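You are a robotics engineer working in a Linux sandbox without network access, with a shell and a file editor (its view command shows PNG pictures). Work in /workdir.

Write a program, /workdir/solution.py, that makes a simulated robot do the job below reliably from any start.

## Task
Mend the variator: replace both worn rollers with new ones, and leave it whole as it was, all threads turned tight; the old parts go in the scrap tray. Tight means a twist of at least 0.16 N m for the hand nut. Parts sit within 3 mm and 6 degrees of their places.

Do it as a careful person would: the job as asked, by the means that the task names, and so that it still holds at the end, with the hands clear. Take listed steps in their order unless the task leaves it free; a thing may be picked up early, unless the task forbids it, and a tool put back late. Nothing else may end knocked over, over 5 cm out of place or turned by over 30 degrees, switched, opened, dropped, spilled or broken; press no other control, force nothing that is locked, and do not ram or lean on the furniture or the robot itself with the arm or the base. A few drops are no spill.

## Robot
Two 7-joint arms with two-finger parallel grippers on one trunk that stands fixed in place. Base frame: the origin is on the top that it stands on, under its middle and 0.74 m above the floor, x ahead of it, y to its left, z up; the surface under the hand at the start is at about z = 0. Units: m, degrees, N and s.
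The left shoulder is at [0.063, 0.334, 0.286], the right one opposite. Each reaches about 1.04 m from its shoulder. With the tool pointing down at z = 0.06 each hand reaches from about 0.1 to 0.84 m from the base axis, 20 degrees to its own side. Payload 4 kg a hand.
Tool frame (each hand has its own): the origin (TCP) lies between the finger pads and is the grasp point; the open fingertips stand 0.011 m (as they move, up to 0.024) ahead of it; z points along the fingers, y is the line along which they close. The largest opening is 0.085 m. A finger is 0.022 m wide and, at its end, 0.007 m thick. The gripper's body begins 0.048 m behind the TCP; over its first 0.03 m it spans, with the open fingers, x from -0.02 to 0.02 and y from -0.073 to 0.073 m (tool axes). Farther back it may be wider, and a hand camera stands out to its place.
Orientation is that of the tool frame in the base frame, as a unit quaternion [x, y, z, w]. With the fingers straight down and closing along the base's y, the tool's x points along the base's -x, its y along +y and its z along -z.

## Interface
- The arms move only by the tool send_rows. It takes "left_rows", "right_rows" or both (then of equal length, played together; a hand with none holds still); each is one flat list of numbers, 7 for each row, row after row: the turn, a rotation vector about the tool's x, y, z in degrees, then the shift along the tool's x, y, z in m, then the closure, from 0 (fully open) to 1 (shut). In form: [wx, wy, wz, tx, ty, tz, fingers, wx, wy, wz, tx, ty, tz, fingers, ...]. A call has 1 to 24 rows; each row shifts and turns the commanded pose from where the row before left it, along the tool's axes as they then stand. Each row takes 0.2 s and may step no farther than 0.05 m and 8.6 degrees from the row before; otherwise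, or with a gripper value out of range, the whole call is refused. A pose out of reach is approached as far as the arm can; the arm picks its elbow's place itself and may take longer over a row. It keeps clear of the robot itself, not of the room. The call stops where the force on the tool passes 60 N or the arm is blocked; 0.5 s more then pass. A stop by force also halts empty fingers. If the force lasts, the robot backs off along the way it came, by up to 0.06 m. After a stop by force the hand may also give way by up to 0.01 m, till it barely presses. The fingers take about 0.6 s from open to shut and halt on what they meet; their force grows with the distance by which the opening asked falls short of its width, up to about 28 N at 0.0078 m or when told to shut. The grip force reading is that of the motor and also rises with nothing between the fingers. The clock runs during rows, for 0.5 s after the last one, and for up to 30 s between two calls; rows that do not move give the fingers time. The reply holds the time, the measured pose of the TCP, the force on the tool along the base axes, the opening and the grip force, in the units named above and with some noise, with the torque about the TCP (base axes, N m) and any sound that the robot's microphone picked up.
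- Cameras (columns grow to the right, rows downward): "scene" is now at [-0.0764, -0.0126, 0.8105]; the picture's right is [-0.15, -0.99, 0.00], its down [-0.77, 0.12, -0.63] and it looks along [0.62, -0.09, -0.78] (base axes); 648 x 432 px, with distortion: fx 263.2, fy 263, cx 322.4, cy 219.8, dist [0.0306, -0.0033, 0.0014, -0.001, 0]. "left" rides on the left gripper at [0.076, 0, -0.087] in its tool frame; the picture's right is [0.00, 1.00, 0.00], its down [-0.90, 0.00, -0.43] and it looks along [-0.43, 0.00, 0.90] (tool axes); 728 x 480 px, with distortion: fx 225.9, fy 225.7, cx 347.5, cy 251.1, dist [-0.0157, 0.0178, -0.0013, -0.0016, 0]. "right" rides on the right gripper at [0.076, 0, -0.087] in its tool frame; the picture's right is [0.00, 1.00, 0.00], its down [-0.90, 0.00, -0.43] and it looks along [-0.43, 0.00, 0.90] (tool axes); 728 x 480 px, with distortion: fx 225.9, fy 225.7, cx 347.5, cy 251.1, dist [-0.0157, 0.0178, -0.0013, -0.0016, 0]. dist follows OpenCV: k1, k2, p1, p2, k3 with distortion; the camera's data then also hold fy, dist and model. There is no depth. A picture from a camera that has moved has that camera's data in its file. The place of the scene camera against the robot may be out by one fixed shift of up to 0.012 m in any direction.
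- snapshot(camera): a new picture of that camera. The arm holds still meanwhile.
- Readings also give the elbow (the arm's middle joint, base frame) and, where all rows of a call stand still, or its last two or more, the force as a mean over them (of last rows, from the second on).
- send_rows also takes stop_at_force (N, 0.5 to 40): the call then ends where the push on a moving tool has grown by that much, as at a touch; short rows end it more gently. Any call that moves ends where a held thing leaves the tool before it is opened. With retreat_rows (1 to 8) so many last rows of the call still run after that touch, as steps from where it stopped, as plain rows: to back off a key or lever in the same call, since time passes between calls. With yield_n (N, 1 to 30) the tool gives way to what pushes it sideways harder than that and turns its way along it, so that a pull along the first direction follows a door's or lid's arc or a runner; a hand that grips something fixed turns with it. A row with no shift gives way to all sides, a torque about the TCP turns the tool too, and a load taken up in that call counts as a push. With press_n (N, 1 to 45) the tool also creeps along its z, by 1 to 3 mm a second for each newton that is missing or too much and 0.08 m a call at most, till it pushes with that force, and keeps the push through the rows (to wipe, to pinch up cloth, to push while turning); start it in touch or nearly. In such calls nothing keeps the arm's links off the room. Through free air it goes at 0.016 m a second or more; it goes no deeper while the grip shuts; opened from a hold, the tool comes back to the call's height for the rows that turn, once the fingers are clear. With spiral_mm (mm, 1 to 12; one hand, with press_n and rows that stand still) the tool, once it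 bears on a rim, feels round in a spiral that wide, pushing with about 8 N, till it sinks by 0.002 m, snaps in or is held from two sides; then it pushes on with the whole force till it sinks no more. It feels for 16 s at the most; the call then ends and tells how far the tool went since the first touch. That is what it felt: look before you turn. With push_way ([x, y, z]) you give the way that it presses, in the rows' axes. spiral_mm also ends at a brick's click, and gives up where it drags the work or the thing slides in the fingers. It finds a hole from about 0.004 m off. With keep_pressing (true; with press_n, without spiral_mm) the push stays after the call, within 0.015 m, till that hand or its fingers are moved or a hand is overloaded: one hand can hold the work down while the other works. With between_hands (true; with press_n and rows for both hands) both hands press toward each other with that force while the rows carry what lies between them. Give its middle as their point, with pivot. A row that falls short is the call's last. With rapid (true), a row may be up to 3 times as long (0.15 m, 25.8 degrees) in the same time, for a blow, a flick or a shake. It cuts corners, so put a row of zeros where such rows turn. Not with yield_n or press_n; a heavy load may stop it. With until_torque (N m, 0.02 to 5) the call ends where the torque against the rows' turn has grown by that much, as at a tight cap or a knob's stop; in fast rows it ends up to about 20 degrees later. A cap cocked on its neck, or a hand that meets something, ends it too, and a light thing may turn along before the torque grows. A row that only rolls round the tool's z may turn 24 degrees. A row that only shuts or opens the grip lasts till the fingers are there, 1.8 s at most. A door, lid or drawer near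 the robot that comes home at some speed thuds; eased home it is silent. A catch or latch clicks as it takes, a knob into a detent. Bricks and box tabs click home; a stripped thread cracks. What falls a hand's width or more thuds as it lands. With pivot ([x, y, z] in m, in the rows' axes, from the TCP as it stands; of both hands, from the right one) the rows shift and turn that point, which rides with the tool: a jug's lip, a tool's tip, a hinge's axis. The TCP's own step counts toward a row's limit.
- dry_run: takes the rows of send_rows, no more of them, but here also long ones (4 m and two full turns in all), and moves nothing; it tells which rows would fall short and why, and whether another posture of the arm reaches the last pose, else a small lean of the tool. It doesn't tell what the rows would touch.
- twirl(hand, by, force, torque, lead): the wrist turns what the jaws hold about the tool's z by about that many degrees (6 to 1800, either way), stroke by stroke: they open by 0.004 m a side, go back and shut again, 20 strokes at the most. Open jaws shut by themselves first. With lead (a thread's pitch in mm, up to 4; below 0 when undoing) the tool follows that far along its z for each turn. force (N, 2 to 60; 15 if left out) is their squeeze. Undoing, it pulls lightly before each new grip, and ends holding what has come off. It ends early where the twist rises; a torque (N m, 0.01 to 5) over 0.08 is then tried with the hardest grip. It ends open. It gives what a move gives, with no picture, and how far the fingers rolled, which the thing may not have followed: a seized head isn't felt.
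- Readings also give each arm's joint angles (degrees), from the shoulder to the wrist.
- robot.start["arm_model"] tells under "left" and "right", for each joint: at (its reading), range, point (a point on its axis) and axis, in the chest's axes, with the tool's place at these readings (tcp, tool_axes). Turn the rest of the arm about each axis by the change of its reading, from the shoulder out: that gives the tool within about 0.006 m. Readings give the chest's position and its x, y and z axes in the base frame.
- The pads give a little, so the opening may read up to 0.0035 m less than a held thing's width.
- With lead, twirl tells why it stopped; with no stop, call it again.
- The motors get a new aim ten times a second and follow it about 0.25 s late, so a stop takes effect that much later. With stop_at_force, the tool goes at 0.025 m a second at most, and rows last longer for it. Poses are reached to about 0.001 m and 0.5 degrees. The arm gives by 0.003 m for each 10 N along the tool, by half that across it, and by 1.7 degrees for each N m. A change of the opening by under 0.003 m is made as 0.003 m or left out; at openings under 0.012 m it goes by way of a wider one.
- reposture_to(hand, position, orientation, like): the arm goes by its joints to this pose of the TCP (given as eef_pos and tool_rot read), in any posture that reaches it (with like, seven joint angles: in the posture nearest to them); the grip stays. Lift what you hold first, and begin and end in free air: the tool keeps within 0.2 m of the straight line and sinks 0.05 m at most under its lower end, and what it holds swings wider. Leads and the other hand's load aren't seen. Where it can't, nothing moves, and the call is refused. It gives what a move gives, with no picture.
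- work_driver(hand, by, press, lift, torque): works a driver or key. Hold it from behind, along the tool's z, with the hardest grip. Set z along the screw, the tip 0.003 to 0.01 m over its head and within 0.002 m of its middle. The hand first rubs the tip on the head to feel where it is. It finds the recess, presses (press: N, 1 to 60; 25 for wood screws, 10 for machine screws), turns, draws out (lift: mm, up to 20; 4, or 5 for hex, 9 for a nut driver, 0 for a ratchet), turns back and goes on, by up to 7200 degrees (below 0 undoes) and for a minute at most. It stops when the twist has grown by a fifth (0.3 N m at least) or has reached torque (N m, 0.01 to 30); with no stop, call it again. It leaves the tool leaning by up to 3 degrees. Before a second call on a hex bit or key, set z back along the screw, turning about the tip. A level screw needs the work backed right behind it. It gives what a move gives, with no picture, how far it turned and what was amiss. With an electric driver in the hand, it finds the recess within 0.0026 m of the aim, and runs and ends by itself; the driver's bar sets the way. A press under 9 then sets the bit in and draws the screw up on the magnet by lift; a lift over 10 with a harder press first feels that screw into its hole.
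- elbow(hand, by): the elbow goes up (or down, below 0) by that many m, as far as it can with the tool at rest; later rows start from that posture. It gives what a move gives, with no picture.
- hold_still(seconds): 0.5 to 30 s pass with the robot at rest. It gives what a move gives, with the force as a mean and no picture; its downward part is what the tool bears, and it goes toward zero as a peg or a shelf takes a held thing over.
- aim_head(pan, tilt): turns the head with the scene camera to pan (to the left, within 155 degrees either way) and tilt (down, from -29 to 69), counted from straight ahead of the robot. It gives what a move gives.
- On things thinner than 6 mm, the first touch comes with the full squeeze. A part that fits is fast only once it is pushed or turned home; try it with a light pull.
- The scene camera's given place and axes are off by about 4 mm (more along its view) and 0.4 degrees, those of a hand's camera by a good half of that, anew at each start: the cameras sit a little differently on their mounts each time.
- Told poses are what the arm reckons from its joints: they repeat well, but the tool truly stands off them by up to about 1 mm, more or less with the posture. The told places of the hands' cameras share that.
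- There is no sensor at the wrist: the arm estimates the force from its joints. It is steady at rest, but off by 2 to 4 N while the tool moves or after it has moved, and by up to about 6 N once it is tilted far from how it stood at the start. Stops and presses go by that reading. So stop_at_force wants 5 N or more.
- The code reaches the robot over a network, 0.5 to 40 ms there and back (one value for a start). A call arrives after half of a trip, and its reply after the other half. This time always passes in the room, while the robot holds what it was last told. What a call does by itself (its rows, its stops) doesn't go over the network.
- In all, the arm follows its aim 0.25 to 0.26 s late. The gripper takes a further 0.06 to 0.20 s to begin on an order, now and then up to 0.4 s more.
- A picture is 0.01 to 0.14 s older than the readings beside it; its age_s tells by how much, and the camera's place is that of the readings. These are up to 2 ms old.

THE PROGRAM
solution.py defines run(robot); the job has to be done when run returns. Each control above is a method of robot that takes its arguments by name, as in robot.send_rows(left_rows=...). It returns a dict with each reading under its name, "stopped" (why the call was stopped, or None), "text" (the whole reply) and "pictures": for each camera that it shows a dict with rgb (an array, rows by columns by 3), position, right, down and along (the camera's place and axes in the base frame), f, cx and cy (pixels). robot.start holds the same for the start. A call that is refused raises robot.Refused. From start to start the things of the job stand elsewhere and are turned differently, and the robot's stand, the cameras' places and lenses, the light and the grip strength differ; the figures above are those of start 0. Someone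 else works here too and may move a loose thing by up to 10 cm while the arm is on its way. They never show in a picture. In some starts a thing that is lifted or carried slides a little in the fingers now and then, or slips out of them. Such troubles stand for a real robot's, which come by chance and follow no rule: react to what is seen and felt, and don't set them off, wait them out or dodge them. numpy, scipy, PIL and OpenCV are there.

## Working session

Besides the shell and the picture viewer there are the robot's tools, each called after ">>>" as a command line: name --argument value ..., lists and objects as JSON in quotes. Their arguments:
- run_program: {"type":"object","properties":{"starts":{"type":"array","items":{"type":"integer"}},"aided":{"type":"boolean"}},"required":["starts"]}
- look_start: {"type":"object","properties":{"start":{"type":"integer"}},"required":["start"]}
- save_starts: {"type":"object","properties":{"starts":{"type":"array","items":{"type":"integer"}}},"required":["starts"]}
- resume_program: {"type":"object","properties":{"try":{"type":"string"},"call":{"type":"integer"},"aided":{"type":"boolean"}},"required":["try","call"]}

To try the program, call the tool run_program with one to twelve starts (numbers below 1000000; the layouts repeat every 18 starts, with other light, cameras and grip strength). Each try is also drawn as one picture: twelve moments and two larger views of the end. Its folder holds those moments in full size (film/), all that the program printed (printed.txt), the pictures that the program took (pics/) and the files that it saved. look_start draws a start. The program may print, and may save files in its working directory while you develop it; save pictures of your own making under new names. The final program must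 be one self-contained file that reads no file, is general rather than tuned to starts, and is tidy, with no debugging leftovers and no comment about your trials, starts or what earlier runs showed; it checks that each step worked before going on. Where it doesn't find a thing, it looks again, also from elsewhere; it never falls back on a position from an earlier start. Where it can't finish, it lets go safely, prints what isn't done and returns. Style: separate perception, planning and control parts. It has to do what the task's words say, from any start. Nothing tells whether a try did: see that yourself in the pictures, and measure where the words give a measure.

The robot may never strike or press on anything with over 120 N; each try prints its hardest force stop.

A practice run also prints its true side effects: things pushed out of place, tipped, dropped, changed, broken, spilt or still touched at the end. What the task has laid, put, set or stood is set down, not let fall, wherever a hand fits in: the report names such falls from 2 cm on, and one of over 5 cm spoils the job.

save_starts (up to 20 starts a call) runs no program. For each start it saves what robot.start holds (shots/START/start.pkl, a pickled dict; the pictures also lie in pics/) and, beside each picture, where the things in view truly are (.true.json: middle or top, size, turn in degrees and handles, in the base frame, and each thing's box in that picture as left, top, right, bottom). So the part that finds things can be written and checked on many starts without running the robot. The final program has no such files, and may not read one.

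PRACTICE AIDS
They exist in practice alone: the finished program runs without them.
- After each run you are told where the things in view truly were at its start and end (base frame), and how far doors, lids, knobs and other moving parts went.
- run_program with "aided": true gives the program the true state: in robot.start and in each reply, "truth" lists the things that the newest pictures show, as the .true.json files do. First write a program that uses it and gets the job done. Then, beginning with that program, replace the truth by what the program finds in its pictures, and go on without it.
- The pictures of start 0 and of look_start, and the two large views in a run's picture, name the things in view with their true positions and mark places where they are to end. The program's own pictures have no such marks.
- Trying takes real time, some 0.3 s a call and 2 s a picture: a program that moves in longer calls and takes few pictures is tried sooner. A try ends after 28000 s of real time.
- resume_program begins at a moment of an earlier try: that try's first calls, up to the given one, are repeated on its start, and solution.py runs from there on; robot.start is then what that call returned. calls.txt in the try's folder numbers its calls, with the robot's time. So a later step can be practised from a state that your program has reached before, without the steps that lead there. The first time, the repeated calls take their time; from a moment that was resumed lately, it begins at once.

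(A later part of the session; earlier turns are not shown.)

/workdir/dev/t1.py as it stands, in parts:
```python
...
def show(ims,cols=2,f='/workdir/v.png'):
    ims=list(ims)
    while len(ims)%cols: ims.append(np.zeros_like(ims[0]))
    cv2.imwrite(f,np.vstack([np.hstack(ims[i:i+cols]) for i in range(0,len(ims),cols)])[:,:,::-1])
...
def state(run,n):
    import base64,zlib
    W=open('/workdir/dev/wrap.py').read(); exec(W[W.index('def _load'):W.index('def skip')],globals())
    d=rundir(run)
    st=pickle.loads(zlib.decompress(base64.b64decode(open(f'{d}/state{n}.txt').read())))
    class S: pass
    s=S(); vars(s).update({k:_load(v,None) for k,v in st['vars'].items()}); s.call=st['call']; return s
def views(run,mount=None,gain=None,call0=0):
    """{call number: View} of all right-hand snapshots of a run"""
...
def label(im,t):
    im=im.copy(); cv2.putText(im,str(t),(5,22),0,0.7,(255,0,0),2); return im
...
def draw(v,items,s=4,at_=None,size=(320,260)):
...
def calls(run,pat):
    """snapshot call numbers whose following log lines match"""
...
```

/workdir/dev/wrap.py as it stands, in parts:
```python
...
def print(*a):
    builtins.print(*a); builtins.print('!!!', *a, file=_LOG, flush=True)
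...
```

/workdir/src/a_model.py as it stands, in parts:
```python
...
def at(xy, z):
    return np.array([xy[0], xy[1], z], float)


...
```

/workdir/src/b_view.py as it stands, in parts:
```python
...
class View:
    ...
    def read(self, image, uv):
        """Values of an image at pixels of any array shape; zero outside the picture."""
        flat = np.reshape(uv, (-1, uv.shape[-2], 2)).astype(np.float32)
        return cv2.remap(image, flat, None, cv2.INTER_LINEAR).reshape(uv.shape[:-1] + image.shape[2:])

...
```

>>> run_program --starts '[38,39,40,41,42,43,44,45,46,47,48,49]' --aided false

```text
start 38: the program ran to its end; ended at 437 s after 233 calls; force stops 0; side effects: none; picture: runs/034_start38/film.png
truly, at the start (base frame, m): fan pulley middle [0.52, -0.23, 0.053], turned 0.0 degrees; sliding pulley middle [0.52, -0.23, 0.089], turned 0.0 degrees; variator roller middle [0.641, -0.149, 0.02], turned 126.0 degrees; variator roller middle [0.625, -0.19, 0.02], turned 85.0 degrees; dust cover middle [0.52, -0.23, 0.116], turned 0.0 degrees; clamp washer middle [0.52, -0.23, 0.14], turned 0.0 degrees; hand nut middle [0.52, -0.23, 0.152], turned 0.0 degrees; scrap top [0.79, -0.08, 0.013], turned 0.0 degrees; variator leaflet middle [0.49, 0.144, 0.133], turned -5.0 degrees; variator stand middle [0.52, -0.23, 0.082], turned 0.0 degrees
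truly, at the end (base frame, m): fan pulley middle [0.52, -0.23, 0.053], turned 0.0 degrees; sliding pulley middle [0.52, -0.23, 0.089], turned 0.0 degrees; variator roller middle [0.502, -0.262, 0.093], turned 60.0 degrees; variator roller middle [0.539, -0.196, 0.094], turned 60.0 degrees; dust cover middle [0.52, -0.229, 0.116], turned 0.0 degrees; clamp washer middle [0.52, -0.229, 0.14], turned 0.0 degrees; hand nut middle [0.52, -0.23, 0.152], turned 75.0 degrees; worn roller middle [0.808, -0.079, 0.025], turned 1.0 degrees; worn roller middle [0.778, -0.08, 0.024], turned -179.0 degrees; scrap top [0.79, -0.08, 0.013], turned 0.0 degrees; scrap tray middle [0.79, -0.08, 0.024], turned 0.0 degrees; variator board middle [0.52, -0.155, 0.011], turned 0.0 degrees; variator stand middle [0.52, -0.23, 0.082], turned 0.0 degrees; variator leaflet middle [0.49, 0.144, 0.133], turned -5.0 degrees
The variator is mended.

start 39: the program ran to its end; ended at 496 s after 267 calls; force stops 0; side effects: none; picture: runs/034_start39/film.png
truly, at the start (base frame, m): fan pulley middle [0.52, -0.23, 0.053], turned 0.0 degrees; sliding pulley middle [0.52, -0.23, 0.089], turned 0.0 degrees; variator roller middle [0.64, -0.148, 0.02], turned -132.0 degrees; variator roller middle [0.696, -0.313, 0.02], turned -41.0 degrees; dust cover middle [0.52, -0.23, 0.116], turned 0.0 degrees; clamp washer middle [0.52, -0.23, 0.14], turned 0.0 degrees; hand nut middle [0.52, -0.23, 0.152], turned 0.0 degrees; scrap top [0.79, -0.08, 0.013], turned 0.0 degrees; variator leaflet middle [0.581, 0.148, 0.133], turned -3.0 degrees; variator stand middle [0.52, -0.23, 0.082], turned 0.0 degrees; variator board middle [0.52, -0.155, 0.011], turned 0.0 degrees
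truly, at the end (base frame, m): fan pulley middle [0.521, -0.23, 0.053], turned 0.0 degrees; sliding pulley middle [0.521, -0.231, 0.089], turned 2.0 degrees; variator roller middle [0.503, -0.264, 0.094], turned 62.0 degrees; variator roller middle [0.539, -0.198, 0.094], turned 62.0 degrees; dust cover middle [0.521, -0.23, 0.116], turned 1.0 degrees; clamp washer middle [0.521, -0.23, 0.14], turned 1.0 degrees; hand nut middle [0.521, -0.23, 0.152], turned 79.0 degrees; worn roller middle [0.827, -0.098, 0.025], turned 0.0 degrees; worn roller middle [0.792, -0.08, 0.024], turned -180.0 degrees; scrap top [0.791, -0.08, 0.013], turned 0.0 degrees; variator leaflet middle [0.581, 0.148, 0.133], turned -3.0 degrees; scrap tray middle [0.791, -0.08, 0.024], turned 0.0 degrees; variator board middle [0.521, -0.155, 0.011], turned 0.0 degrees; variator stand middle [0.521, -0.23, 0.082], turned 0.0 degrees
Trying again: the fingers did not get hold of the new roller.
The variator is mended.

start 40: the program ran to its end; ended at 434 s after 228 calls; force stops 0; side effects: none; picture: runs/034_start40/film.png
truly, at the start (base frame, m): fan pulley middle [0.52, -0.23, 0.053], turned 0.0 degrees; sliding pulley middle [0.52, -0.23, 0.089], turned 0.0 degrees; variator roller middle [0.652, -0.221, 0.02], turned -120.0 degrees; variator roller middle [0.698, -0.235, 0.02], turned -57.0 degrees; dust cover middle [0.52, -0.23, 0.116], turned 0.0 degrees; clamp washer middle [0.52, -0.23, 0.14], turned 0.0 degrees; hand nut middle [0.52, -0.23, 0.152], turned 0.0 degrees; scrap top [0.79, -0.08, 0.013], turned 0.0 degrees; variator leaflet middle [0.51, 0.148, 0.133], turned 7.0 degrees; variator stand middle [0.52, -0.23, 0.082], turned 0.0 degrees
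truly, at the end (base frame, m): fan pulley middle [0.519, -0.229, 0.053], turned 1.0 degrees; sliding pulley middle [0.519, -0.229, 0.089], turned 1.0 degrees; dust cover middle [0.519, -0.229, 0.116], turned 1.0 degrees; clamp washer middle [0.519, -0.229, 0.14], turned 0.0 degrees; hand nut middle [0.519, -0.229, 0.152], turned 78.0 degrees; worn roller middle [0.807, -0.08, 0.025], turned 0.0 degrees; worn roller middle [0.778, -0.079, 0.024], turned -180.0 degrees; scrap top [0.79, -0.079, 0.013], turned 0.0 degrees; scrap tray middle [0.79, -0.079, 0.024], turned 0.0 degrees; variator leaflet middle [0.51, 0.148, 0.133], turned 7.0 degrees; variator board middle [0.519, -0.154, 0.011], turned 0.0 degrees; variator stand middle [0.519, -0.229, 0.082], turned 0.0 degrees
The variator is mended.

start 41: the program ran to its end; ended at 463 s after 253 calls; force stops 0; side effects: none; picture: runs/034_start41/film.png
truly, at the start (base frame, m): fan pulley middle [0.47, -0.23, 0.053], turned 0.0 degrees; sliding pulley middle [0.47, -0.23, 0.089], turned 0.0 degrees; variator roller middle [0.586, -0.158, 0.02], turned -70.0 degrees; variator roller middle [0.665, -0.305, 0.02], turned 44.0 degrees; dust cover middle [0.47, -0.23, 0.116], turned 0.0 degrees; clamp washer middle [0.47, -0.23, 0.14], turned 0.0 degrees; hand nut middle [0.47, -0.23, 0.152], turned 0.0 degrees; scrap top [0.74, -0.08, 0.013], turned 0.0 degrees; variator leaflet middle [0.538, 0.154, 0.133], turned -1.0 degrees; variator stand middle [0.47, -0.23, 0.082], turned 0.0 degrees
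truly, at the end (base frame, m): fan pulley middle [0.471, -0.229, 0.053], turned 0.0 degrees; sliding pulley middle [0.471, -0.229, 0.089], turned 0.0 degrees; variator roller middle [0.49, -0.196, 0.094], turned 60.0 degrees; variator roller middle [0.452, -0.262, 0.094], turned 60.0 degrees; dust cover middle [0.471, -0.229, 0.116], turned 0.0 degrees; clamp washer middle [0.471, -0.229, 0.14], turned -1.0 degrees; hand nut middle [0.471, -0.229, 0.152], turned 79.0 degrees; worn roller middle [0.722, -0.097, 0.025], turned 0.0 degrees; worn roller middle [0.766, -0.08, 0.024], turned -180.0 degrees; scrap top [0.741, -0.08, 0.013], turned 0.0 degrees; scrap tray middle [0.741, -0.08, 0.024], turned 0.0 degrees; variator leaflet middle [0.538, 0.154, 0.133], turned -1.0 degrees; variator board middle [0.471, -0.155, 0.011], turned 0.0 degrees; variator stand middle [0.471, -0.229, 0.082], turned 0.0 degrees
The variator is mended.

start 42: the program ran to its end; ended at 456 s after 236 calls; force stops 0; side effects: none; picture: runs/034_start42/film.png
truly, at the start (base frame, m): fan pulley middle [0.52, -0.23, 0.053], turned 0.0 degrees; sliding pulley middle [0.52, -0.23, 0.089], turned 0.0 degrees; variator roller middle [0.723, -0.16, 0.02], turned 95.0 degrees; variator roller middle [0.471, -0.353, 0.009], turned -178.0 degrees; dust cover middle [0.52, -0.23, 0.116], turned 0.0 degrees; clamp washer middle [0.52, -0.23, 0.14], turned 0.0 degrees; hand nut middle [0.52, -0.23, 0.152], turned 0.0 degrees; scrap top [0.79, -0.08, 0.013], turned 0.0 degrees; variator leaflet middle [0.579, 0.161, 0.133], turned -11.0 degrees; variator board middle [0.52, -0.155, 0.011], turned 0.0 degrees; variator stand middle [0.52, -0.23, 0.082], turned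 0.0 degrees
truly, at the end (base frame, m): fan pulley middle [0.519, -0.23, 0.053], turned 1.0 degrees; sliding pulley middle [0.519, -0.23, 0.089], turned 1.0 degrees; variator roller middle [0.538, -0.196, 0.094], turned -119.0 degrees; variator roller middle [0.501, -0.264, 0.093], turned -119.0 degrees; dust cover middle [0.519, -0.229, 0.116], turned 0.0 degrees; clamp washer middle [0.519, -0.229, 0.14], turned -1.0 degrees; hand nut middle [0.519, -0.23, 0.152], turned 72.0 degrees; worn roller middle [0.815, -0.08, 0.025], turned 1.0 degrees; worn roller middle [0.778, -0.079, 0.024], turned 180.0 degrees; scrap top [0.79, -0.08, 0.013], turned 0.0 degrees; variator leaflet middle [0.579, 0.161, 0.133], turned -11.0 degrees; scrap tray middle [0.79, -0.08, 0.024], turned 0.0 degrees; variator board middle [0.52, -0.155, 0.011], turned 0.0 degrees; variator stand middle [0.519, -0.23, 0.082], turned 0.0 degrees
The variator is mended.

start 43: the program ran to its end; ended at 439 s after 240 calls; force stops 0; side effects: none; picture: runs/034_start43/film.png
truly, at the start (base frame, m): fan pulley middle [0.52, -0.23, 0.053], turned 0.0 degrees; sliding pulley middle [0.52, -0.23, 0.089], turned 0.0 degrees; variator roller middle [0.711, -0.262, 0.021], turned 166.0 degrees; variator roller middle [0.73, -0.227, 0.02], turned 165.0 degrees; dust cover middle [0.52, -0.23, 0.116], turned 0.0 degrees; clamp washer middle [0.52, -0.23, 0.14], turned 0.0 degrees; hand nut middle [0.52, -0.23, 0.152], turned 0.0 degrees; scrap top [0.79, -0.08, 0.013], turned 0.0 degrees; variator leaflet middle [0.492, 0.154, 0.133], turned -2.0 degrees; variator stand middle [0.52, -0.23, 0.082], turned 0.0 degrees; variator board middle [0.52, -0.155, 0.011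], turned 0.0 degrees
truly, at the end (base frame, m): fan pulley middle [0.521, -0.23, 0.053], turned 0.0 degrees; sliding pulley middle [0.521, -0.231, 0.089], turned 1.0 degrees; variator roller middle [0.54, -0.198, 0.094], turned -119.0 degrees; dust cover middle [0.52, -0.231, 0.116], turned 0.0 degrees; clamp washer middle [0.521, -0.231, 0.14], turned 0.0 degrees; hand nut middle [0.521, -0.23, 0.152], turned 73.0 degrees; worn roller middle [0.802, -0.08, 0.025], turned 0.0 degrees; worn roller middle [0.769, -0.08, 0.025], turned -180.0 degrees; scrap top [0.791, -0.08, 0.013], turned 0.0 degrees; scrap tray middle [0.791, -0.08, 0.024], turned 0.0 degrees; variator leaflet middle [0.492, 0.154, 0.133], turned -2.0 degrees; variator board middle [0.521, -0.155, 0.011], turned 0.0 degrees; variator stand middle [0.521, -0.23, 0.082], turned 0.0 degrees
The variator is mended.

start 44: the program ran to its end; ended at 459 s after 248 calls; force stops 0; side effects: none; picture: runs/034_start44/film.png
truly, at the start (base frame, m): fan pulley middle [0.52, -0.23, 0.053], turned 0.0 degrees; sliding pulley middle [0.52, -0.23, 0.089], turned 0.0 degrees; variator roller middle [0.708, -0.286, 0.02], turned -68.0 degrees; variator roller middle [0.726, -0.155, 0.02], turned 61.0 degrees; dust cover middle [0.52, -0.23, 0.116], turned 0.0 degrees; clamp washer middle [0.52, -0.23, 0.14], turned 0.0 degrees; hand nut middle [0.52, -0.23, 0.152], turned 0.0 degrees; scrap top [0.79, -0.08, 0.013], turned 0.0 degrees; variator stand middle [0.52, -0.23, 0.082], turned 0.0 degrees; variator board middle [0.52, -0.155, 0.011], turned 0.0 degrees; variator leaflet middle [0.564, 0.125, 0.133], turned -1.0 degrees
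truly, at the end (base frame, m): fan pulley middle [0.519, -0.23, 0.053], turned 0.0 degrees; sliding pulley middle [0.52, -0.23, 0.089], turned -1.0 degrees; variator roller middle [0.5, -0.263, 0.093], turned 59.0 degrees; dust cover middle [0.52, -0.23, 0.116], turned 0.0 degrees; clamp washer middle [0.52, -0.23, 0.14], turned -1.0 degrees; hand nut middle [0.519, -0.231, 0.152], turned 78.0 degrees; worn roller middle [0.824, -0.099, 0.025], turned 0.0 degrees; worn roller middle [0.789, -0.081, 0.024], turned -180.0 degrees; scrap top [0.79, -0.081, 0.013], turned 0.0 degrees; variator leaflet middle [0.564, 0.125, 0.133], turned -1.0 degrees; scrap tray middle [0.79, -0.081, 0.024], turned 0.0 degrees; variator board middle [0.52, -0.155, 0.011], turned 0.0 degrees; variator stand middle [0.519, -0.231, 0.082], turned 0.0 degrees
The variator is mended.

start 45: the program ran to its end; ended at 442 s after 237 calls; force stops 0; side effects: none; picture: runs/034_start45/film.png
truly, at the start (base frame, m): fan pulley middle [0.52, -0.23, 0.053], turned 0.0 degrees; sliding pulley middle [0.52, -0.23, 0.089], turned 0.0 degrees; variator roller middle [0.719, -0.249, 0.02], turned 180.0 degrees; variator roller middle [0.714, -0.302, 0.02], turned 110.0 degrees; dust cover middle [0.52, -0.23, 0.116], turned 0.0 degrees; clamp washer middle [0.52, -0.23, 0.14], turned 0.0 degrees; hand nut middle [0.52, -0.23, 0.152], turned 0.0 degrees; scrap top [0.79, -0.08, 0.013], turned 0.0 degrees; variator leaflet middle [0.576, 0.137, 0.133], turned 4.0 degrees; variator board middle [0.52, -0.155, 0.011], turned 0.0 degrees; variator stand middle [0.52, -0.23, 0.082], turned 0.0 degrees; scrap tray middle [0.79, -0.08, 0.024], turned 0.0 degrees
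truly, at the end (base frame, m): fan pulley middle [0.519, -0.23, 0.053], turned 0.0 degrees; sliding pulley middle [0.519, -0.231, 0.089], turned 1.0 degrees; variator roller middle [0.501, -0.265, 0.093], turned -119.0 degrees; variator roller middle [0.538, -0.197, 0.094], turned -119.0 degrees; dust cover middle [0.52, -0.23, 0.116], turned 0.0 degrees; clamp washer middle [0.519, -0.23, 0.14], turned 0.0 degrees; hand nut middle [0.519, -0.23, 0.152], turned 80.0 degrees; worn roller middle [0.815, -0.081, 0.025], turned 0.0 degrees; worn roller middle [0.777, -0.082, 0.024], turned -180.0 degrees; scrap top [0.79, -0.081, 0.013], turned 0.0 degrees; variator leaflet middle [0.576, 0.137, 0.133], turned 4.0 degrees; variator board middle [0.52, -0.155, 0.011], turned 0.0 degrees; variator stand middle [0.519, -0.23, 0.082], turned 0.0 degrees; scrap tray middle [0.79, -0.081, 0.024], turned 0.0 degrees
The variator is mended.

start 46: the program ran to its end; ended at 467 s after 264 calls; force stops 0; side effects: none; picture: runs/034_start46/film.png
truly, at the start (base frame, m): fan pulley middle [0.52, -0.23, 0.053], turned 0.0 degrees; sliding pulley middle [0.52, -0.23, 0.089], turned 0.0 degrees; variator roller middle [0.623, -0.229, 0.02], turned -160.0 degrees; variator roller middle [0.685, -0.175, 0.02], turned -143.0 degrees; dust cover middle [0.52, -0.23, 0.116], turned 0.0 degrees; clamp washer middle [0.52, -0.23, 0.14], turned 0.0 degrees; hand nut middle [0.52, -0.23, 0.152], turned 0.0 degrees; scrap top [0.79, -0.08, 0.013], turned 0.0 degrees; variator leaflet middle [0.514, 0.163, 0.133], turned 12.0 degrees; variator board middle [0.52, -0.155, 0.011], turned 0.0 degrees; variator stand middle [0.52, -0.23, 0.082], turned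 0.0 degrees
truly, at the end (base frame, m): fan pulley middle [0.519, -0.229, 0.053], turned 1.0 degrees; sliding pulley middle [0.519, -0.229, 0.089], turned 1.0 degrees; variator roller middle [0.537, -0.196, 0.094], turned -120.0 degrees; variator roller middle [0.501, -0.262, 0.094], turned -120.0 degrees; dust cover middle [0.519, -0.229, 0.116], turned 1.0 degrees; clamp washer middle [0.519, -0.229, 0.14], turned 1.0 degrees; hand nut middle [0.519, -0.229, 0.152], turned 73.0 degrees; worn roller middle [0.816, -0.079, 0.025], turned 0.0 degrees; worn roller middle [0.778, -0.079, 0.024], turned -180.0 degrees; scrap top [0.79, -0.08, 0.013], turned 0.0 degrees; scrap tray middle [0.79, -0.08, 0.024], turned 0.0 degrees; variator leaflet middle [0.514, 0.163, 0.133], turned 12.0 degrees; variator board middle [0.519, -0.155, 0.011], turned 0.0 degrees; variator stand middle [0.519, -0.229, 0.082], turned 0.0 degrees
Trying again: the fingers did not get hold of the hand nut.
The variator is mended.

start 47: the program ran to its end; ended at 490 s after 262 calls; force stops 0; side effects: none; picture: runs/034_start47/film.png
truly, at the start (base frame, m): fan pulley middle [0.52, -0.23, 0.053], turned 0.0 degrees; sliding pulley middle [0.52, -0.23, 0.089], turned 0.0 degrees; variator roller middle [0.633, -0.354, 0.009], turned 0.0 degrees; variator roller middle [0.726, -0.316, 0.02], turned 42.0 degrees; dust cover middle [0.52, -0.23, 0.116], turned 0.0 degrees; clamp washer middle [0.52, -0.23, 0.14], turned 0.0 degrees; hand nut middle [0.52, -0.23, 0.152], turned 0.0 degrees; scrap top [0.79, -0.08, 0.013], turned 0.0 degrees; variator leaflet middle [0.518, 0.148, 0.133], turned 0.0 degrees; variator board middle [0.52, -0.155, 0.011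], turned 0.0 degrees
truly, at the end (base frame, m): fan pulley middle [0.52, -0.231, 0.053], turned 0.0 degrees; sliding pulley middle [0.52, -0.231, 0.089], turned 4.0 degrees; variator roller middle [0.537, -0.197, 0.094], turned 64.0 degrees; dust cover middle [0.52, -0.231, 0.116], turned -130.0 degrees; clamp washer middle [0.52, -0.23, 0.14], turned -1.0 degrees; hand nut middle [0.52, -0.231, 0.152], turned 80.0 degrees; worn roller middle [0.816, -0.082, 0.025], turned 1.0 degrees; worn roller middle [0.779, -0.082, 0.025], turned 180.0 degrees; scrap top [0.79, -0.081, 0.013], turned 0.0 degrees; scrap tray middle [0.79, -0.081, 0.024], turned 0.0 degrees; variator leaflet middle [0.518, 0.148, 0.133], turned 0.0 degrees; variator board middle [0.52, -0.156, 0.011], turned 0.0 degrees; variator stand middle [0.52, -0.231, 0.082], turned 0.0 degrees
Trying again: the dust cover slipped out of the fingers.
The variator is mended.

start 48: the program ran to its end; ended at 504 s after 270 calls; force stops 0; side effects: none; picture: runs/034_start48/film.png
truly, at the start (base frame, m): fan pulley middle [0.52, -0.23, 0.053], turned 0.0 degrees; sliding pulley middle [0.52, -0.23, 0.089], turned 0.0 degrees; variator roller middle [0.676, -0.138, 0.021], turned -62.0 degrees; variator roller middle [0.631, -0.346, 0.009], turned -169.0 degrees; dust cover middle [0.52, -0.23, 0.116], turned 0.0 degrees; clamp washer middle [0.52, -0.23, 0.14], turned 0.0 degrees; hand nut middle [0.52, -0.23, 0.152], turned 0.0 degrees; scrap top [0.79, -0.08, 0.013], turned 0.0 degrees; variator leaflet middle [0.586, 0.151, 0.133], turned 2.0 degrees; variator board middle [0.52, -0.155, 0.011], turned 0.0 degrees; variator stand middle [0.52, -0.23, 0.082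], turned 0.0 degrees
truly, at the end (base frame, m): fan pulley middle [0.52, -0.23, 0.053], turned 0.0 degrees; sliding pulley middle [0.52, -0.23, 0.089], turned 0.0 degrees; variator roller middle [0.538, -0.197, 0.094], turned 61.0 degrees; dust cover middle [0.52, -0.23, 0.116], turned -1.0 degrees; clamp washer middle [0.52, -0.23, 0.14], turned 0.0 degrees; hand nut middle [0.52, -0.23, 0.152], turned 77.0 degrees; worn roller middle [0.809, -0.081, 0.025], turned 0.0 degrees; worn roller middle [0.779, -0.081, 0.025], turned 180.0 degrees; scrap top [0.79, -0.08, 0.013], turned 0.0 degrees; variator leaflet middle [0.586, 0.151, 0.133], turned 2.0 degrees; variator board middle [0.52, -0.155, 0.011], turned 0.0 degrees; variator stand middle [0.52, -0.23, 0.082], turned 0.0 degrees; scrap tray middle [0.79, -0.08, 0.024], turned 0.0 degrees
Trying again: the dust cover did not come down on its seat.
The variator is mended.

start 49: the program ran to its end; ended at 453 s after 243 calls; force stops 0; side effects: none; picture: runs/034_start49/film.png
truly, at the start (base frame, m): fan pulley middle [0.47, -0.23, 0.053], turned 0.0 degrees; sliding pulley middle [0.47, -0.23, 0.089], turned 0.0 degrees; variator roller middle [0.595, -0.308, 0.02], turned -159.0 degrees; variator roller middle [0.358, -0.154, 0.02], turned 132.0 degrees; dust cover middle [0.47, -0.23, 0.116], turned 0.0 degrees; clamp washer middle [0.47, -0.23, 0.14], turned 0.0 degrees; hand nut middle [0.47, -0.23, 0.152], turned 0.0 degrees; scrap top [0.74, -0.08, 0.013], turned 0.0 degrees; variator leaflet middle [0.487, 0.147, 0.133], turned 4.0 degrees
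truly, at the end (base frame, m): fan pulley middle [0.469, -0.229, 0.053], turned 0.0 degrees; sliding pulley middle [0.469, -0.229, 0.089], turned 0.0 degrees; variator roller middle [0.45, -0.263, 0.093], turned -120.0 degrees; variator roller middle [0.488, -0.197, 0.093], turned -121.0 degrees; dust cover middle [0.469, -0.229, 0.116], turned 0.0 degrees; clamp washer middle [0.47, -0.229, 0.14], turned 0.0 degrees; hand nut middle [0.469, -0.229, 0.152], turned 80.0 degrees; worn roller middle [0.712, -0.08, 0.025], turned 1.0 degrees; worn roller middle [0.751, -0.079, 0.024], turned 179.0 degrees; scrap top [0.74, -0.08, 0.013], turned 0.0 degrees; scrap tray middle [0.74, -0.08, 0.024], turned 0.0 degrees; variator leaflet middle [0.487, 0.147, 0.133], turned 4.0 degrees; variator board middle [0.47, -0.155, 0.011], turned 0.0 degrees; variator stand middle [0.469, -0.229, 0.082], turned 0.0 degrees
The variator is mended.
```

```bash
cd /workdir && cat > dev/lastopen.py <<'E'
exec(open('/workdir/dev/t1.py').read())
import re
ims=[]
for d in sorted(glob.glob(f'/workdir/runs/{sys.argv[1]}_start*'),key=lambda d:int(d.split('start')[-1])):
    run=d.split('/')[-1]; v=views(run); ks=calls(run,r'^\s+channels'); k=ks[-1]; s=state(run,7)
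    im=draw(v[k],[],3,at(s.bench.centre,0.09),(170,170)); ims.append(label(im,run))
show(ims,4)
E
python dev/lastopen.py 034; for s in 39 46 47 48; do echo "== $s"; grep -B7 -A3 '!!! Try' runs/034_start$s/log.txt | cut -c1-175; done; grep -h tighten runs/034_*/log.txt | python -c "
import sys,re,numpy as np
o=[]
for l in sys.stdin:
    a,b=[np.array(x.split(),float) for x in re.findall(r'\[(.*?)\]',l)]; o.append(round(a.mean()-b.mean(),2))
print(o)"
```

```text
== 39
103 219.2 send 10  [642.9, -148.8, 87.4] y-134.5 g31.9 F[0.8, -0.2, 0.6] Tz-0.1 j6,32  
104 snap 
    blobs new roller [[<[641.6, -148.4, 20.4] ax[-42.9, 37.9] sp-120.1> 0.9767]]
    pick new roller <[641.6, -148.4, 20.4] ax[-42.9, 37.9] sp-120.1> G(T<[641.6, -148.4, 42.0] y-131.5 l0.0> cost=0)
105 220.1 send 1  [641.9, -148.2, 64.8] y-131.6 g31.9 F[0.9, 0.9, -0.1] Tz-0.04 j5,34  
106 221.7 send 5 stop_=6.0 [641.2, -148.5, 41.0] y-131.6 g31.9 F[1.6, 1.4, 1.3] Tz-0.07 j4,34  
107 222.8 send 1  [641.2, -148.6, 41.8] y-131.6 g0.0 F[1.9, 1.0, 0.2] Tz-0.03 j5,34  
!!! Trying again: the fingers did not get hold of the new roller.
108 223.9 send 1  [641.2, -148.6, 41.8] y-131.6 g31.9 F[1.8, 1.0, 0.2] Tz-0.02 j5,34  
109 225.1 send 3  [642.1, -148.7, 61.9] y-131.6 g31.9 F[1.2, 0.5, -1.6] Tz-0.17 j5,34  
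110 228.0 send 11  [472.6, -287.1, 203.2] y-131.7 g31.9 F[0.9, 1.0, -1.1] Tz-0.1 j7,45  
== 46
    pick hand nut <[621.4, -115.2, 9.0] ax[0.0, -0.0] sp-82.6> G(T<[621.4, -115.2, 33.5] y-90.0 l0.0> cost=0)
172 288.1 send 7  [621.9, -115.3, 79.2] y-89.8 g50.8 F[-1.1, 0.6, 0.1] Tz0.07 j-18,59  
173 snap 
    pick hand nut <[620.8, -115.1, 9.0] ax[-0.0, -0.0] sp0.0> G(T<[620.8, -115.1, 33.5] y-90.0 l0.0> cost=0)
174 289.0 send 1  [620.8, -114.2, 56.6] y-90.3 g50.8 F[-2.0, -0.2, -2.0] Tz-0.09 j-18,58  
175 290.5 send 5 stop_=6.0 [620.3, -114.9, 32.8] y-89.8 g50.8 F[-1.3, -0.3, -0.4] Tz-0.03 j-17,58  
176 291.8 send 1  [620.4, -114.9, 33.0] y-89.8 g0.0 F[-1.3, -0.2, -0.3] Tz-0.03 j-17,58  
!!! Trying again: the fingers did not get hold of the hand nut.
177 292.9 send 1  [620.4, -114.9, 33.0] y-89.8 g31.8 F[-1.4, -0.4, -0.3] Tz-0.03 j-17,58  
178 293.9 send 2  [620.5, -115.4, 53.5] y-89.8 g31.8 F[-1.6, -1.0, -2.0] Tz-0.01 j-18,58  
    pick hand nut <[620.8, -115.1, 9.0] ax[-0.0, -0.0] sp0.0> G(T<[620.8, -115.1, 33.5] y-60.0 l0.0> cost=2)
== 47
155 285.0 send 8  [371.3, -123.9, 107.6] y-89.7 g41.6 F[-2.1, -0.2, -0.8] Tz0.1 j-14,46  
156 snap 
    pick dust cover <[372.6, -124.8, 8.9] ax[0.0, 0.0] sp0.0> G(T<[372.6, -124.8, 62.9] y-90.0 l0.0> cost=0)
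157 285.8 send 1  [372.7, -124.6, 84.1] y-90.2 g41.6 F[-1.9, -0.1, -0.4] Tz-0.01 j-13,45  
158 287.3 send 5 stop_=6.0 [372.4, -124.6, 62.5] y-90.2 g41.6 F[-0.4, -0.7, -2.2] Tz0.04 j-12,44  
159 288.4 send 1  [372.8, -125.3, 62.7] y-90.2 g28.1 F[-1.3, 0.4, -1.2] Tz-0.03 j-12,44  
160 291.1 send 14  [483.9, -204.9, 222.1] y-90.1 g0.0 F[-1.7, -1.6, -2.2] Tz0.15 j-12,69  stopped in row 12 (right hand): the held thing left the tool; the comm
!!! Trying again: the dust cover slipped out of the fingers.
161 292.3 send 1  [483.9, -205.2, 221.9] y-90.1 g32.0 F[-1.5, -2.0, -2.4] Tz0.14 j-12,69  
162 293.2 send 2  [483.3, -205.4, 241.9] y-90.1 g32.0 F[-1.2, -0.6, -2.0] Tz0.08 j-12,69  
163 294.3 send 3  [520.1, -232.0, 205.4] y-90.1 g42.1 F[-0.3, -0.2, -1.3] Tz0.06 j-11,73  
== 48
    hold dust cover <[-0.3, -0.0, 54.7] ax[0.2, 0.0] sp89.9> -> <[-0.9, -0.2, 55.1] ax[0.7, 0.3] sp89.9>
161 297.6 send 1  [520.9, -228.6, 216.5] y-89.5 g28.0 F[0.9, 1.1, -2.9] Tz-0.05 j-13,72  
162 300.6 send 14 stop_=6.0 [520.5, -229.5, 166.1] y-89.6 g28.0 F[-1.1, 1.7, -2.2] Tz0.09 j-13,71  stopped in row 12 (right hand): the force on the tool changed by as mu
    seat dust cover True [0.3, -0.1, 15.0]
163 301.6 send 4 stop_=6.0 [520.5, -229.4, 166.0] y-89.6 g28.0 F[-0.3, 1.9, -2.7] Tz0.06 j-13,71  stopped in row 2 (right hand): the force on the tool changed by as muc
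    seat dust cover True [0.3, -0.0, 14.9]
164 303.3 send 6  [520.5, -228.8, 221.6] y-90.2 g28.0 F[-1.5, 2.0, -3.9] Tz-0.09 j-14,72  
!!! Trying again: the dust cover did not come down on its seat.
165 304.4 send 3  [520.2, -229.2, 242.2] y-90.2 g28.0 F[-1.8, 1.8, -4.7] Tz-0.12 j-14,72  
166 306.0 send 5  [520.1, -341.8, 222.3] y-89.8 g28.0 F[0.6, 5.3, -2.2] Tz0.08 j-12,86  
167 snap 
[np.float64(0.04), np.float64(0.39), np.float64(0.35), np.float64(0.15), np.float64(0.02), np.float64(0.02), np.float64(0.37), np.float64(0.46), np.float64(0.5), np.float64(0.42), np.float64(0.02), np.float64(0.06), np.float64(0.02), np.float64(0.46), np.float64(0.42), np.float64(0.45), np.float64(0.34), np.float64(0.06), np.float64(0.42), np.float64(0.34), np.float64(0.13), np.float64(-0.0), np.float64(0.4), np.float64(0.36), np.float64(0.05), np.float64(0.38), np.float64(0.32), np.float64(0.09), np.float64(0.01), np.float64(0.33), np.float64(0.43), np.float64(-0.03), np.float64(0.39), np.float64(0.44), np.float64(0.02), np.float64(0.02), np.float64(0.44), np.float64(0.38), np.float64(-0.02), np.float64(0.17), np.float64(0.46), np.float64(0.36)]
```

View /workdir/v.png

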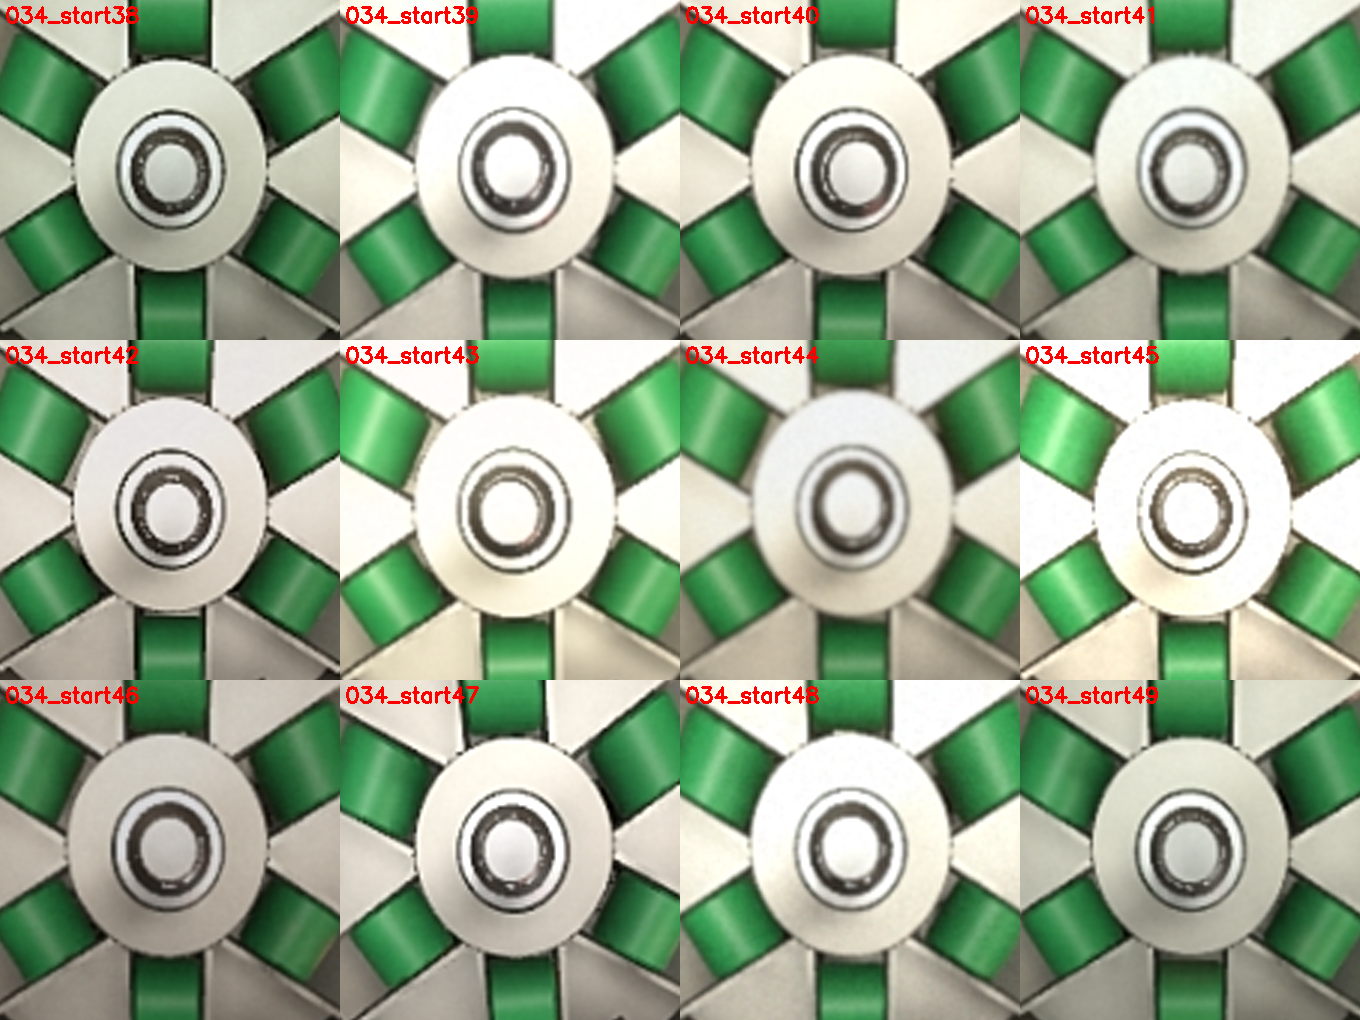

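```bash
cd /workdir && sed -n '/=== step 7/,/=== step 9/p' runs/034_start48/log.txt | cut -c1-165 | grep -v "send 1 \|snap" | head -70; grep -h "seat " runs/034_*/log.txt | awk '{print $2,$3,$5,$6,$7}' | sort | head -50 | tr '\n' ';'
```

```text
=== step 7 put the ramp plate on (after call 140)
    pick ramp plate <[510.1, -81.4, 9.0] ax[0.0, -0.0] sp-0.2> G(T<[510.1, -81.4, 45.5] y-90.0 l0.0> cost=0)
141 273.0 send 9  [510.1, -80.9, 90.0] y-90.0 g44.0 F[-1.4, 1.3, -0.8] Tz0.14 j-13,52  
    pick ramp plate <[509.8, -82.0, 9.0] ax[0.0, 0.0] sp-0.2> G(T<[509.8, -82.0, 45.5] y-90.0 l0.0> cost=0)
144 275.4 send 5 stop_=6.0 [509.6, -82.3, 46.0] y-90.0 g44.0 F[-1.3, 3.3, 1.4] Tz0.09 j-11,53  
146 279.8 send 12  [520.2, -231.0, 206.5] y-90.2 g30.1 F[-0.8, 1.3, -3.5] Tz0.05 j-13,72  
    hold ramp plate <[0.2, -0.0, 37.2] ax[-0.1, -0.0] sp90.2> -> <[0.9, 0.3, 37.0] ax[0.2, -0.0] sp91.3>
149 284.1 send 14 stop_=6.0 [520.0, -231.5, 137.4] y-88.3 g30.1 F[0.0, 2.4, -3.2] Tz0.09 j-13,72  stopped in row 14 (right hand): the force on the tool changed by as
    seat ramp plate True [0.2, 0.3, 0.4]
151 286.4 send 4  [520.2, -231.3, 204.6] y-88.1 g44.5 F[0.1, 1.5, -2.7] Tz-0.02 j-14,73  
    variator <[520.0, -230.6, 65.9] ax[0.0, 0.0] sp-0.0> [520.0, -230.3]
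=== step 8 put the dust cover on (after call 153)
    pick dust cover <[372.2, -123.3, 9.0] ax[0.0, -0.0] sp-0.1> G(T<[372.2, -123.3, 63.0] y-90.0 l0.0> cost=0)
154 289.4 send 8  [372.1, -123.1, 108.3] y-90.0 g41.6 F[-1.1, 1.7, 1.4] Tz0.03 j-16,45  
    pick dust cover <[372.6, -123.5, 8.9] ax[0.0, 0.0] sp-0.1> G(T<[372.6, -123.5, 62.9] y-90.0 l0.0> cost=0)
157 291.8 send 5 stop_=6.0 [372.8, -123.4, 63.5] y-90.2 g41.6 F[0.9, 3.1, -0.4] Tz-0.03 j-13,43  
159 296.8 send 14  [520.9, -230.0, 224.1] y-90.2 g28.0 F[-2.1, 2.1, -4.4] Tz-0.09 j-13,72  
    hold dust cover <[-0.3, -0.0, 54.7] ax[0.2, 0.0] sp89.9> -> <[-0.9, -0.2, 55.1] ax[0.7, 0.3] sp89.9>
162 300.6 send 14 stop_=6.0 [520.5, -229.5, 166.1] y-89.6 g28.0 F[-1.1, 1.7, -2.2] Tz0.09 j-13,71  stopped in row 12 (right hand): the force on the tool changed by a
    seat dust cover True [0.3, -0.1, 15.0]
163 301.6 send 4 stop_=6.0 [520.5, -229.4, 166.0] y-89.6 g28.0 F[-0.3, 1.9, -2.7] Tz0.06 j-13,71  stopped in row 2 (right hand): the force on the tool changed by as 
    seat dust cover True [0.3, -0.0, 14.9]
164 303.3 send 6  [520.5, -228.8, 221.6] y-90.2 g28.0 F[-1.5, 2.0, -3.9] Tz-0.09 j-14,72  
!!! Trying again: the dust cover did not come down on its seat.
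165 304.4 send 3  [520.2, -229.2, 242.2] y-90.2 g28.0 F[-1.8, 1.8, -4.7] Tz-0.12 j-14,72  
166 306.0 send 5  [520.1, -341.8, 222.3] y-89.8 g28.0 F[0.6, 5.3, -2.2] Tz0.08 j-12,86  
    hold dust cover <[-0.9, -0.2, 55.1] ax[0.7, 0.3] sp89.9> -> <[-2.9, -0.1, 54.6] ax[4.2, 0.3] sp89.9>
    variator <[520.1, -230.8, 65.7] ax[-0.0, 0.0] sp0.0> [520.2, -230.8]
    lay dust cover T<[372.2, -124.3, 64.1] y-90.0 l4.2>
168 309.7 send 15  [372.3, -123.5, 83.9] y-90.0 g28.0 F[-1.1, 1.7, -2.8] Tz0.03 j-18,50  
169 311.2 send 5 stop_=6.0 [372.3, -124.1, 63.3] y-89.9 g28.0 F[-0.4, 2.1, 2.2] Tz0.24 j-16,49  
171 313.3 send 2  [371.8, -124.6, 92.9] y-90.0 g42.4 F[-0.3, 0.5, -0.9] Tz-0.12 j-18,50  
    pick dust cover <[372.3, -122.8, 9.0] ax[0.0, 0.0] sp0.2> G(T<[372.3, -122.8, 63.0] y-90.0 l0.0> cost=0)
172 314.2 send 2  [372.9, -122.9, 107.6] y-90.0 g42.4 F[0.4, 0.9, 0.1] Tz-0.09 j-16,45  
    pick dust cover <[372.1, -123.2, 8.8] ax[0.0, -0.0] sp0.2> G(T<[372.1, -123.2, 62.8] y-90.0 l0.0> cost=0)
175 316.7 send 5 stop_=6.0 [371.9, -123.0, 62.8] y-90.0 g42.4 F[0.2, 1.7, -0.5] Tz-0.03 j-14,43  
177 321.4 send 14  [519.8, -230.4, 223.2] y-90.0 g28.0 F[-0.6, 0.2, -2.8] Tz0.0 j-13,72  
    hold dust cover <[-0.2, 0.0, 54.1] ax[-0.1, 0.0] sp89.8> -> <[-0.2, 0.3, 54.4] ax[0.1, 0.0] sp89.8>
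180 326.0 send 14 stop_=6.0 [519.9, -230.3, 149.8] y-90.5 g28.0 F[0.0, 1.6, -2.9] Tz-0.02 j-12,70  stopped in row 14 (right hand): the force on the tool changed by a
    seat dust cover True [-0.1, 0.3, -0.6]
182 328.1 send 3  [520.3, -230.1, 205.8] y-90.6 g42.4 F[0.3, 0.9, -2.3] Tz0.01 j-13,71  
    variator <[520.0, -230.3, 95.8] ax[0.0, 0.0] sp-0.0> [519.9, -230.4]
    is_on dust cover <[520.0, -230.5, 95.4] ax[0.2, 0.5] sp-0.0> 0.9928 1
=== step 9 put the washer on (after call 184)
dust cover [-0.1, -0.4, -0.8];dust cover [-0.1, -0.6, 0.2];dust cover [-0.1, 0.3, -0.6];dust cover [-0.2, -0.1, -0.5];dust cover [-0.2, -0.1, -0.7];dust cover [-0.2, 0.1, 0.2];dust cover [-0.3, -0.2, 0.1];dust cover [-0.5, -0.2, -0.9];dust cover [0.0, -0.1, 0.1];dust cover [0.0, -0.2, 0.1];dust cover [0.2, -0.2, -0.6];dust cover [0.2, -0.3, -0.4];dust cover [0.3, -0.0, 14.9];dust cover [0.3, -0.1, 15.0];ramp plate [-0.0, 0.3, 0.7];ramp plate [-0.0, 0.4, 0.4];ramp plate [-0.1, 0.1, 0.8];ramp plate [-0.3, -0.5, 0.7];ramp plate [0.1, -0.2, 0.7];ramp plate [0.1, 0.3, 0.5];ramp plate [0.2, -0.1, 0.4];ramp plate [0.2, -0.1, 1.0];ramp plate [0.2, 0.3, 0.4];ramp plate [0.3, 0.2, 0.5];ramp plate [0.3, 0.5, -0.1];ramp plate [0.4, -0.4, 1.0];washer True -0.1, -0.0] ;washer True -0.1, -0.1] ;washer True -0.1, 0.0] ;washer True -0.1, 0.0] ;washer True -0.1, 0.1] ;washer True -0.2, -0.2] ;washer True -0.2, 0.2] ;washer True -0.3, -0.2] ;washer True -0.3, -0.3] ;washer True -0.5, -0.3] ;washer True 0.1, 0.4] ;washer True 0.2, -0.0] ;
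```

View /workdir/runs/034_start47/film.png

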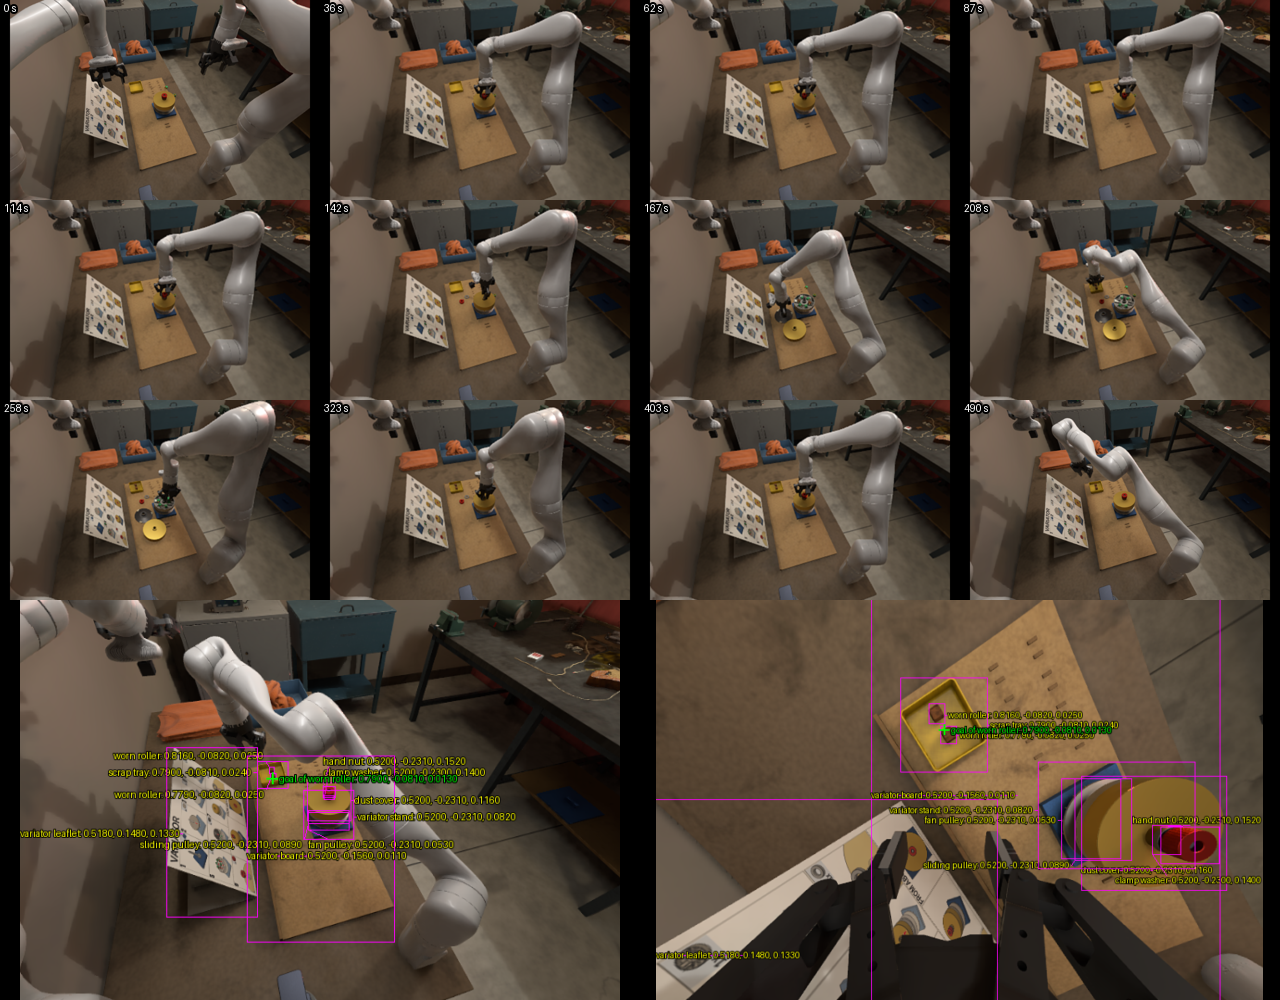

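```bash
cd /workdir && grep -n "channels\|=== step\|hold ramp" runs/034_start47/log.txt | cut -c1-150; for r in runs/034_start* runs/019_start*; do echo -n "$r: "; grep "channels" $r/log.txt | awk '{printf "%s ", $4}'; echo; done
```

```text
1:=== step 0 find the variator (after call 0)
18:=== step 1 undo the hand nut (after call 9)
62:=== step 2 take the washer off (after call 41)
77:=== step 3 take the dust cover off (after call 51)
92:=== step 4 take the ramp plate off (after call 61)
106:=== step 5 put the worn rollers in the scrap tray (after call 71)
110:    channels [520.3, -231.5] -0.25 29.75 [n w n n w n] []
129:    channels [520.3, -232.0] -0.25 29.75 [n None n n w n] []
150:    channels [520.3, -232.2] 0 30 [n None n n None n] []
157:=== step 6 fit the new rollers (after call 102)
161:    channels [520.4, -232.4] 0 30 [n None n n None n] []
174:    channels [520.8, -232.0] -0.25 29.75 [n None n n None n] []
183:    channels [520.9, -231.7] -1 29 [n n n n None n] []
209:    channels [520.6, -232.5] -1 29 [n n n n None n] []
218:    channels [520.9, -232.3] 3.5 33.5 [n n n n n n] []
219:=== step 7 put the ramp plate on (after call 141)
229:    hold ramp plate <[0.6, 0.0, 36.5] ax[0.0, -0.0] sp90.6> -> <[1.2, 0.3, 36.4] ax[0.3, -0.0] sp91.6>
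238:=== step 8 put the dust cover on (after call 154)
284:=== step 9 put the washer on (after call 183)
305:=== step 10 screw the hand nut tight (after call 196)
383:=== step 11 check the whole (after call 256)
runs/034_start38: 0.25 0.25 0.25 0.25 0.25 0.25 0.5 0.25 
runs/034_start39: 0 -1.25 0.25 0.25 0 0 -0.5 -0.25 1.25 
runs/034_start40: 0 0 0 0 0 -0.25 0 -0.25 
runs/034_start41: -0.25 -0.5 -0.5 -0.5 -0.5 -1.25 -1.5 -1 
runs/034_start42: 0.25 0.75 0.5 0.25 0.25 0.5 0.5 0.5 
runs/034_start43: 0.25 -0.25 0.5 0.5 0.5 -0.25 -0.5 0.25 
runs/034_start44: 0 0 -0.25 -0.25 -0.25 -1 -1 -1 
runs/034_start45: 0 -0.25 0 0 0 0 0 0 
runs/034_start46: 0.25 2 1.5 1.5 1.5 2.25 2.5 2.25 
runs/034_start47: -0.25 -0.25 0 0 -0.25 -1 -1 3.5 
runs/034_start48: 0 0 0 0 0 -0.25 0 0 
runs/034_start49: -0.25 0.25 0 0 0 -0.25 -0.25 -0.25 
runs/019_start23: 0.25 0 0 0 0 -1.5 -1.75 -1.5 
runs/019_start27: 0.25 1 1 1 1 0.75 0.75 0.5 
runs/019_start28: 0 0.75 -0.5 -0.5 -0.5 -0.25 -0.25 -0.25 
runs/019_start29: 0 0 0 0 0 -5 -5 -5 
runs/019_start30: 0 0.25 0.5 0.5 0.5 0.25 0.25 0.25 1 
runs/019_start31: 0.5 0.5 0.75 0.75 1 0.25 0.25 1.25 
runs/019_start32: 0.25 0.25 0.75 0.75 0.75 -1 -1 -1 
runs/019_start33: 0 0 0 0 -0.25 -1.5 -1.5 -1.5 
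runs/019_start34: -0.25 -2 -1 -1 -1 -2.5 -2.5 -2.5 
runs/019_start35: -0.25 -0.25 -0.25 -0.25 -0.25 -0.25 -0.5 -1.5 
runs/019_start36: 0 0 0 0 0 -1.25 -1.5 -1.25 
runs/019_start37: -0.25 -0.25 -0.75 -0.75 -0.75 -0.75 -0.75 -1 
```

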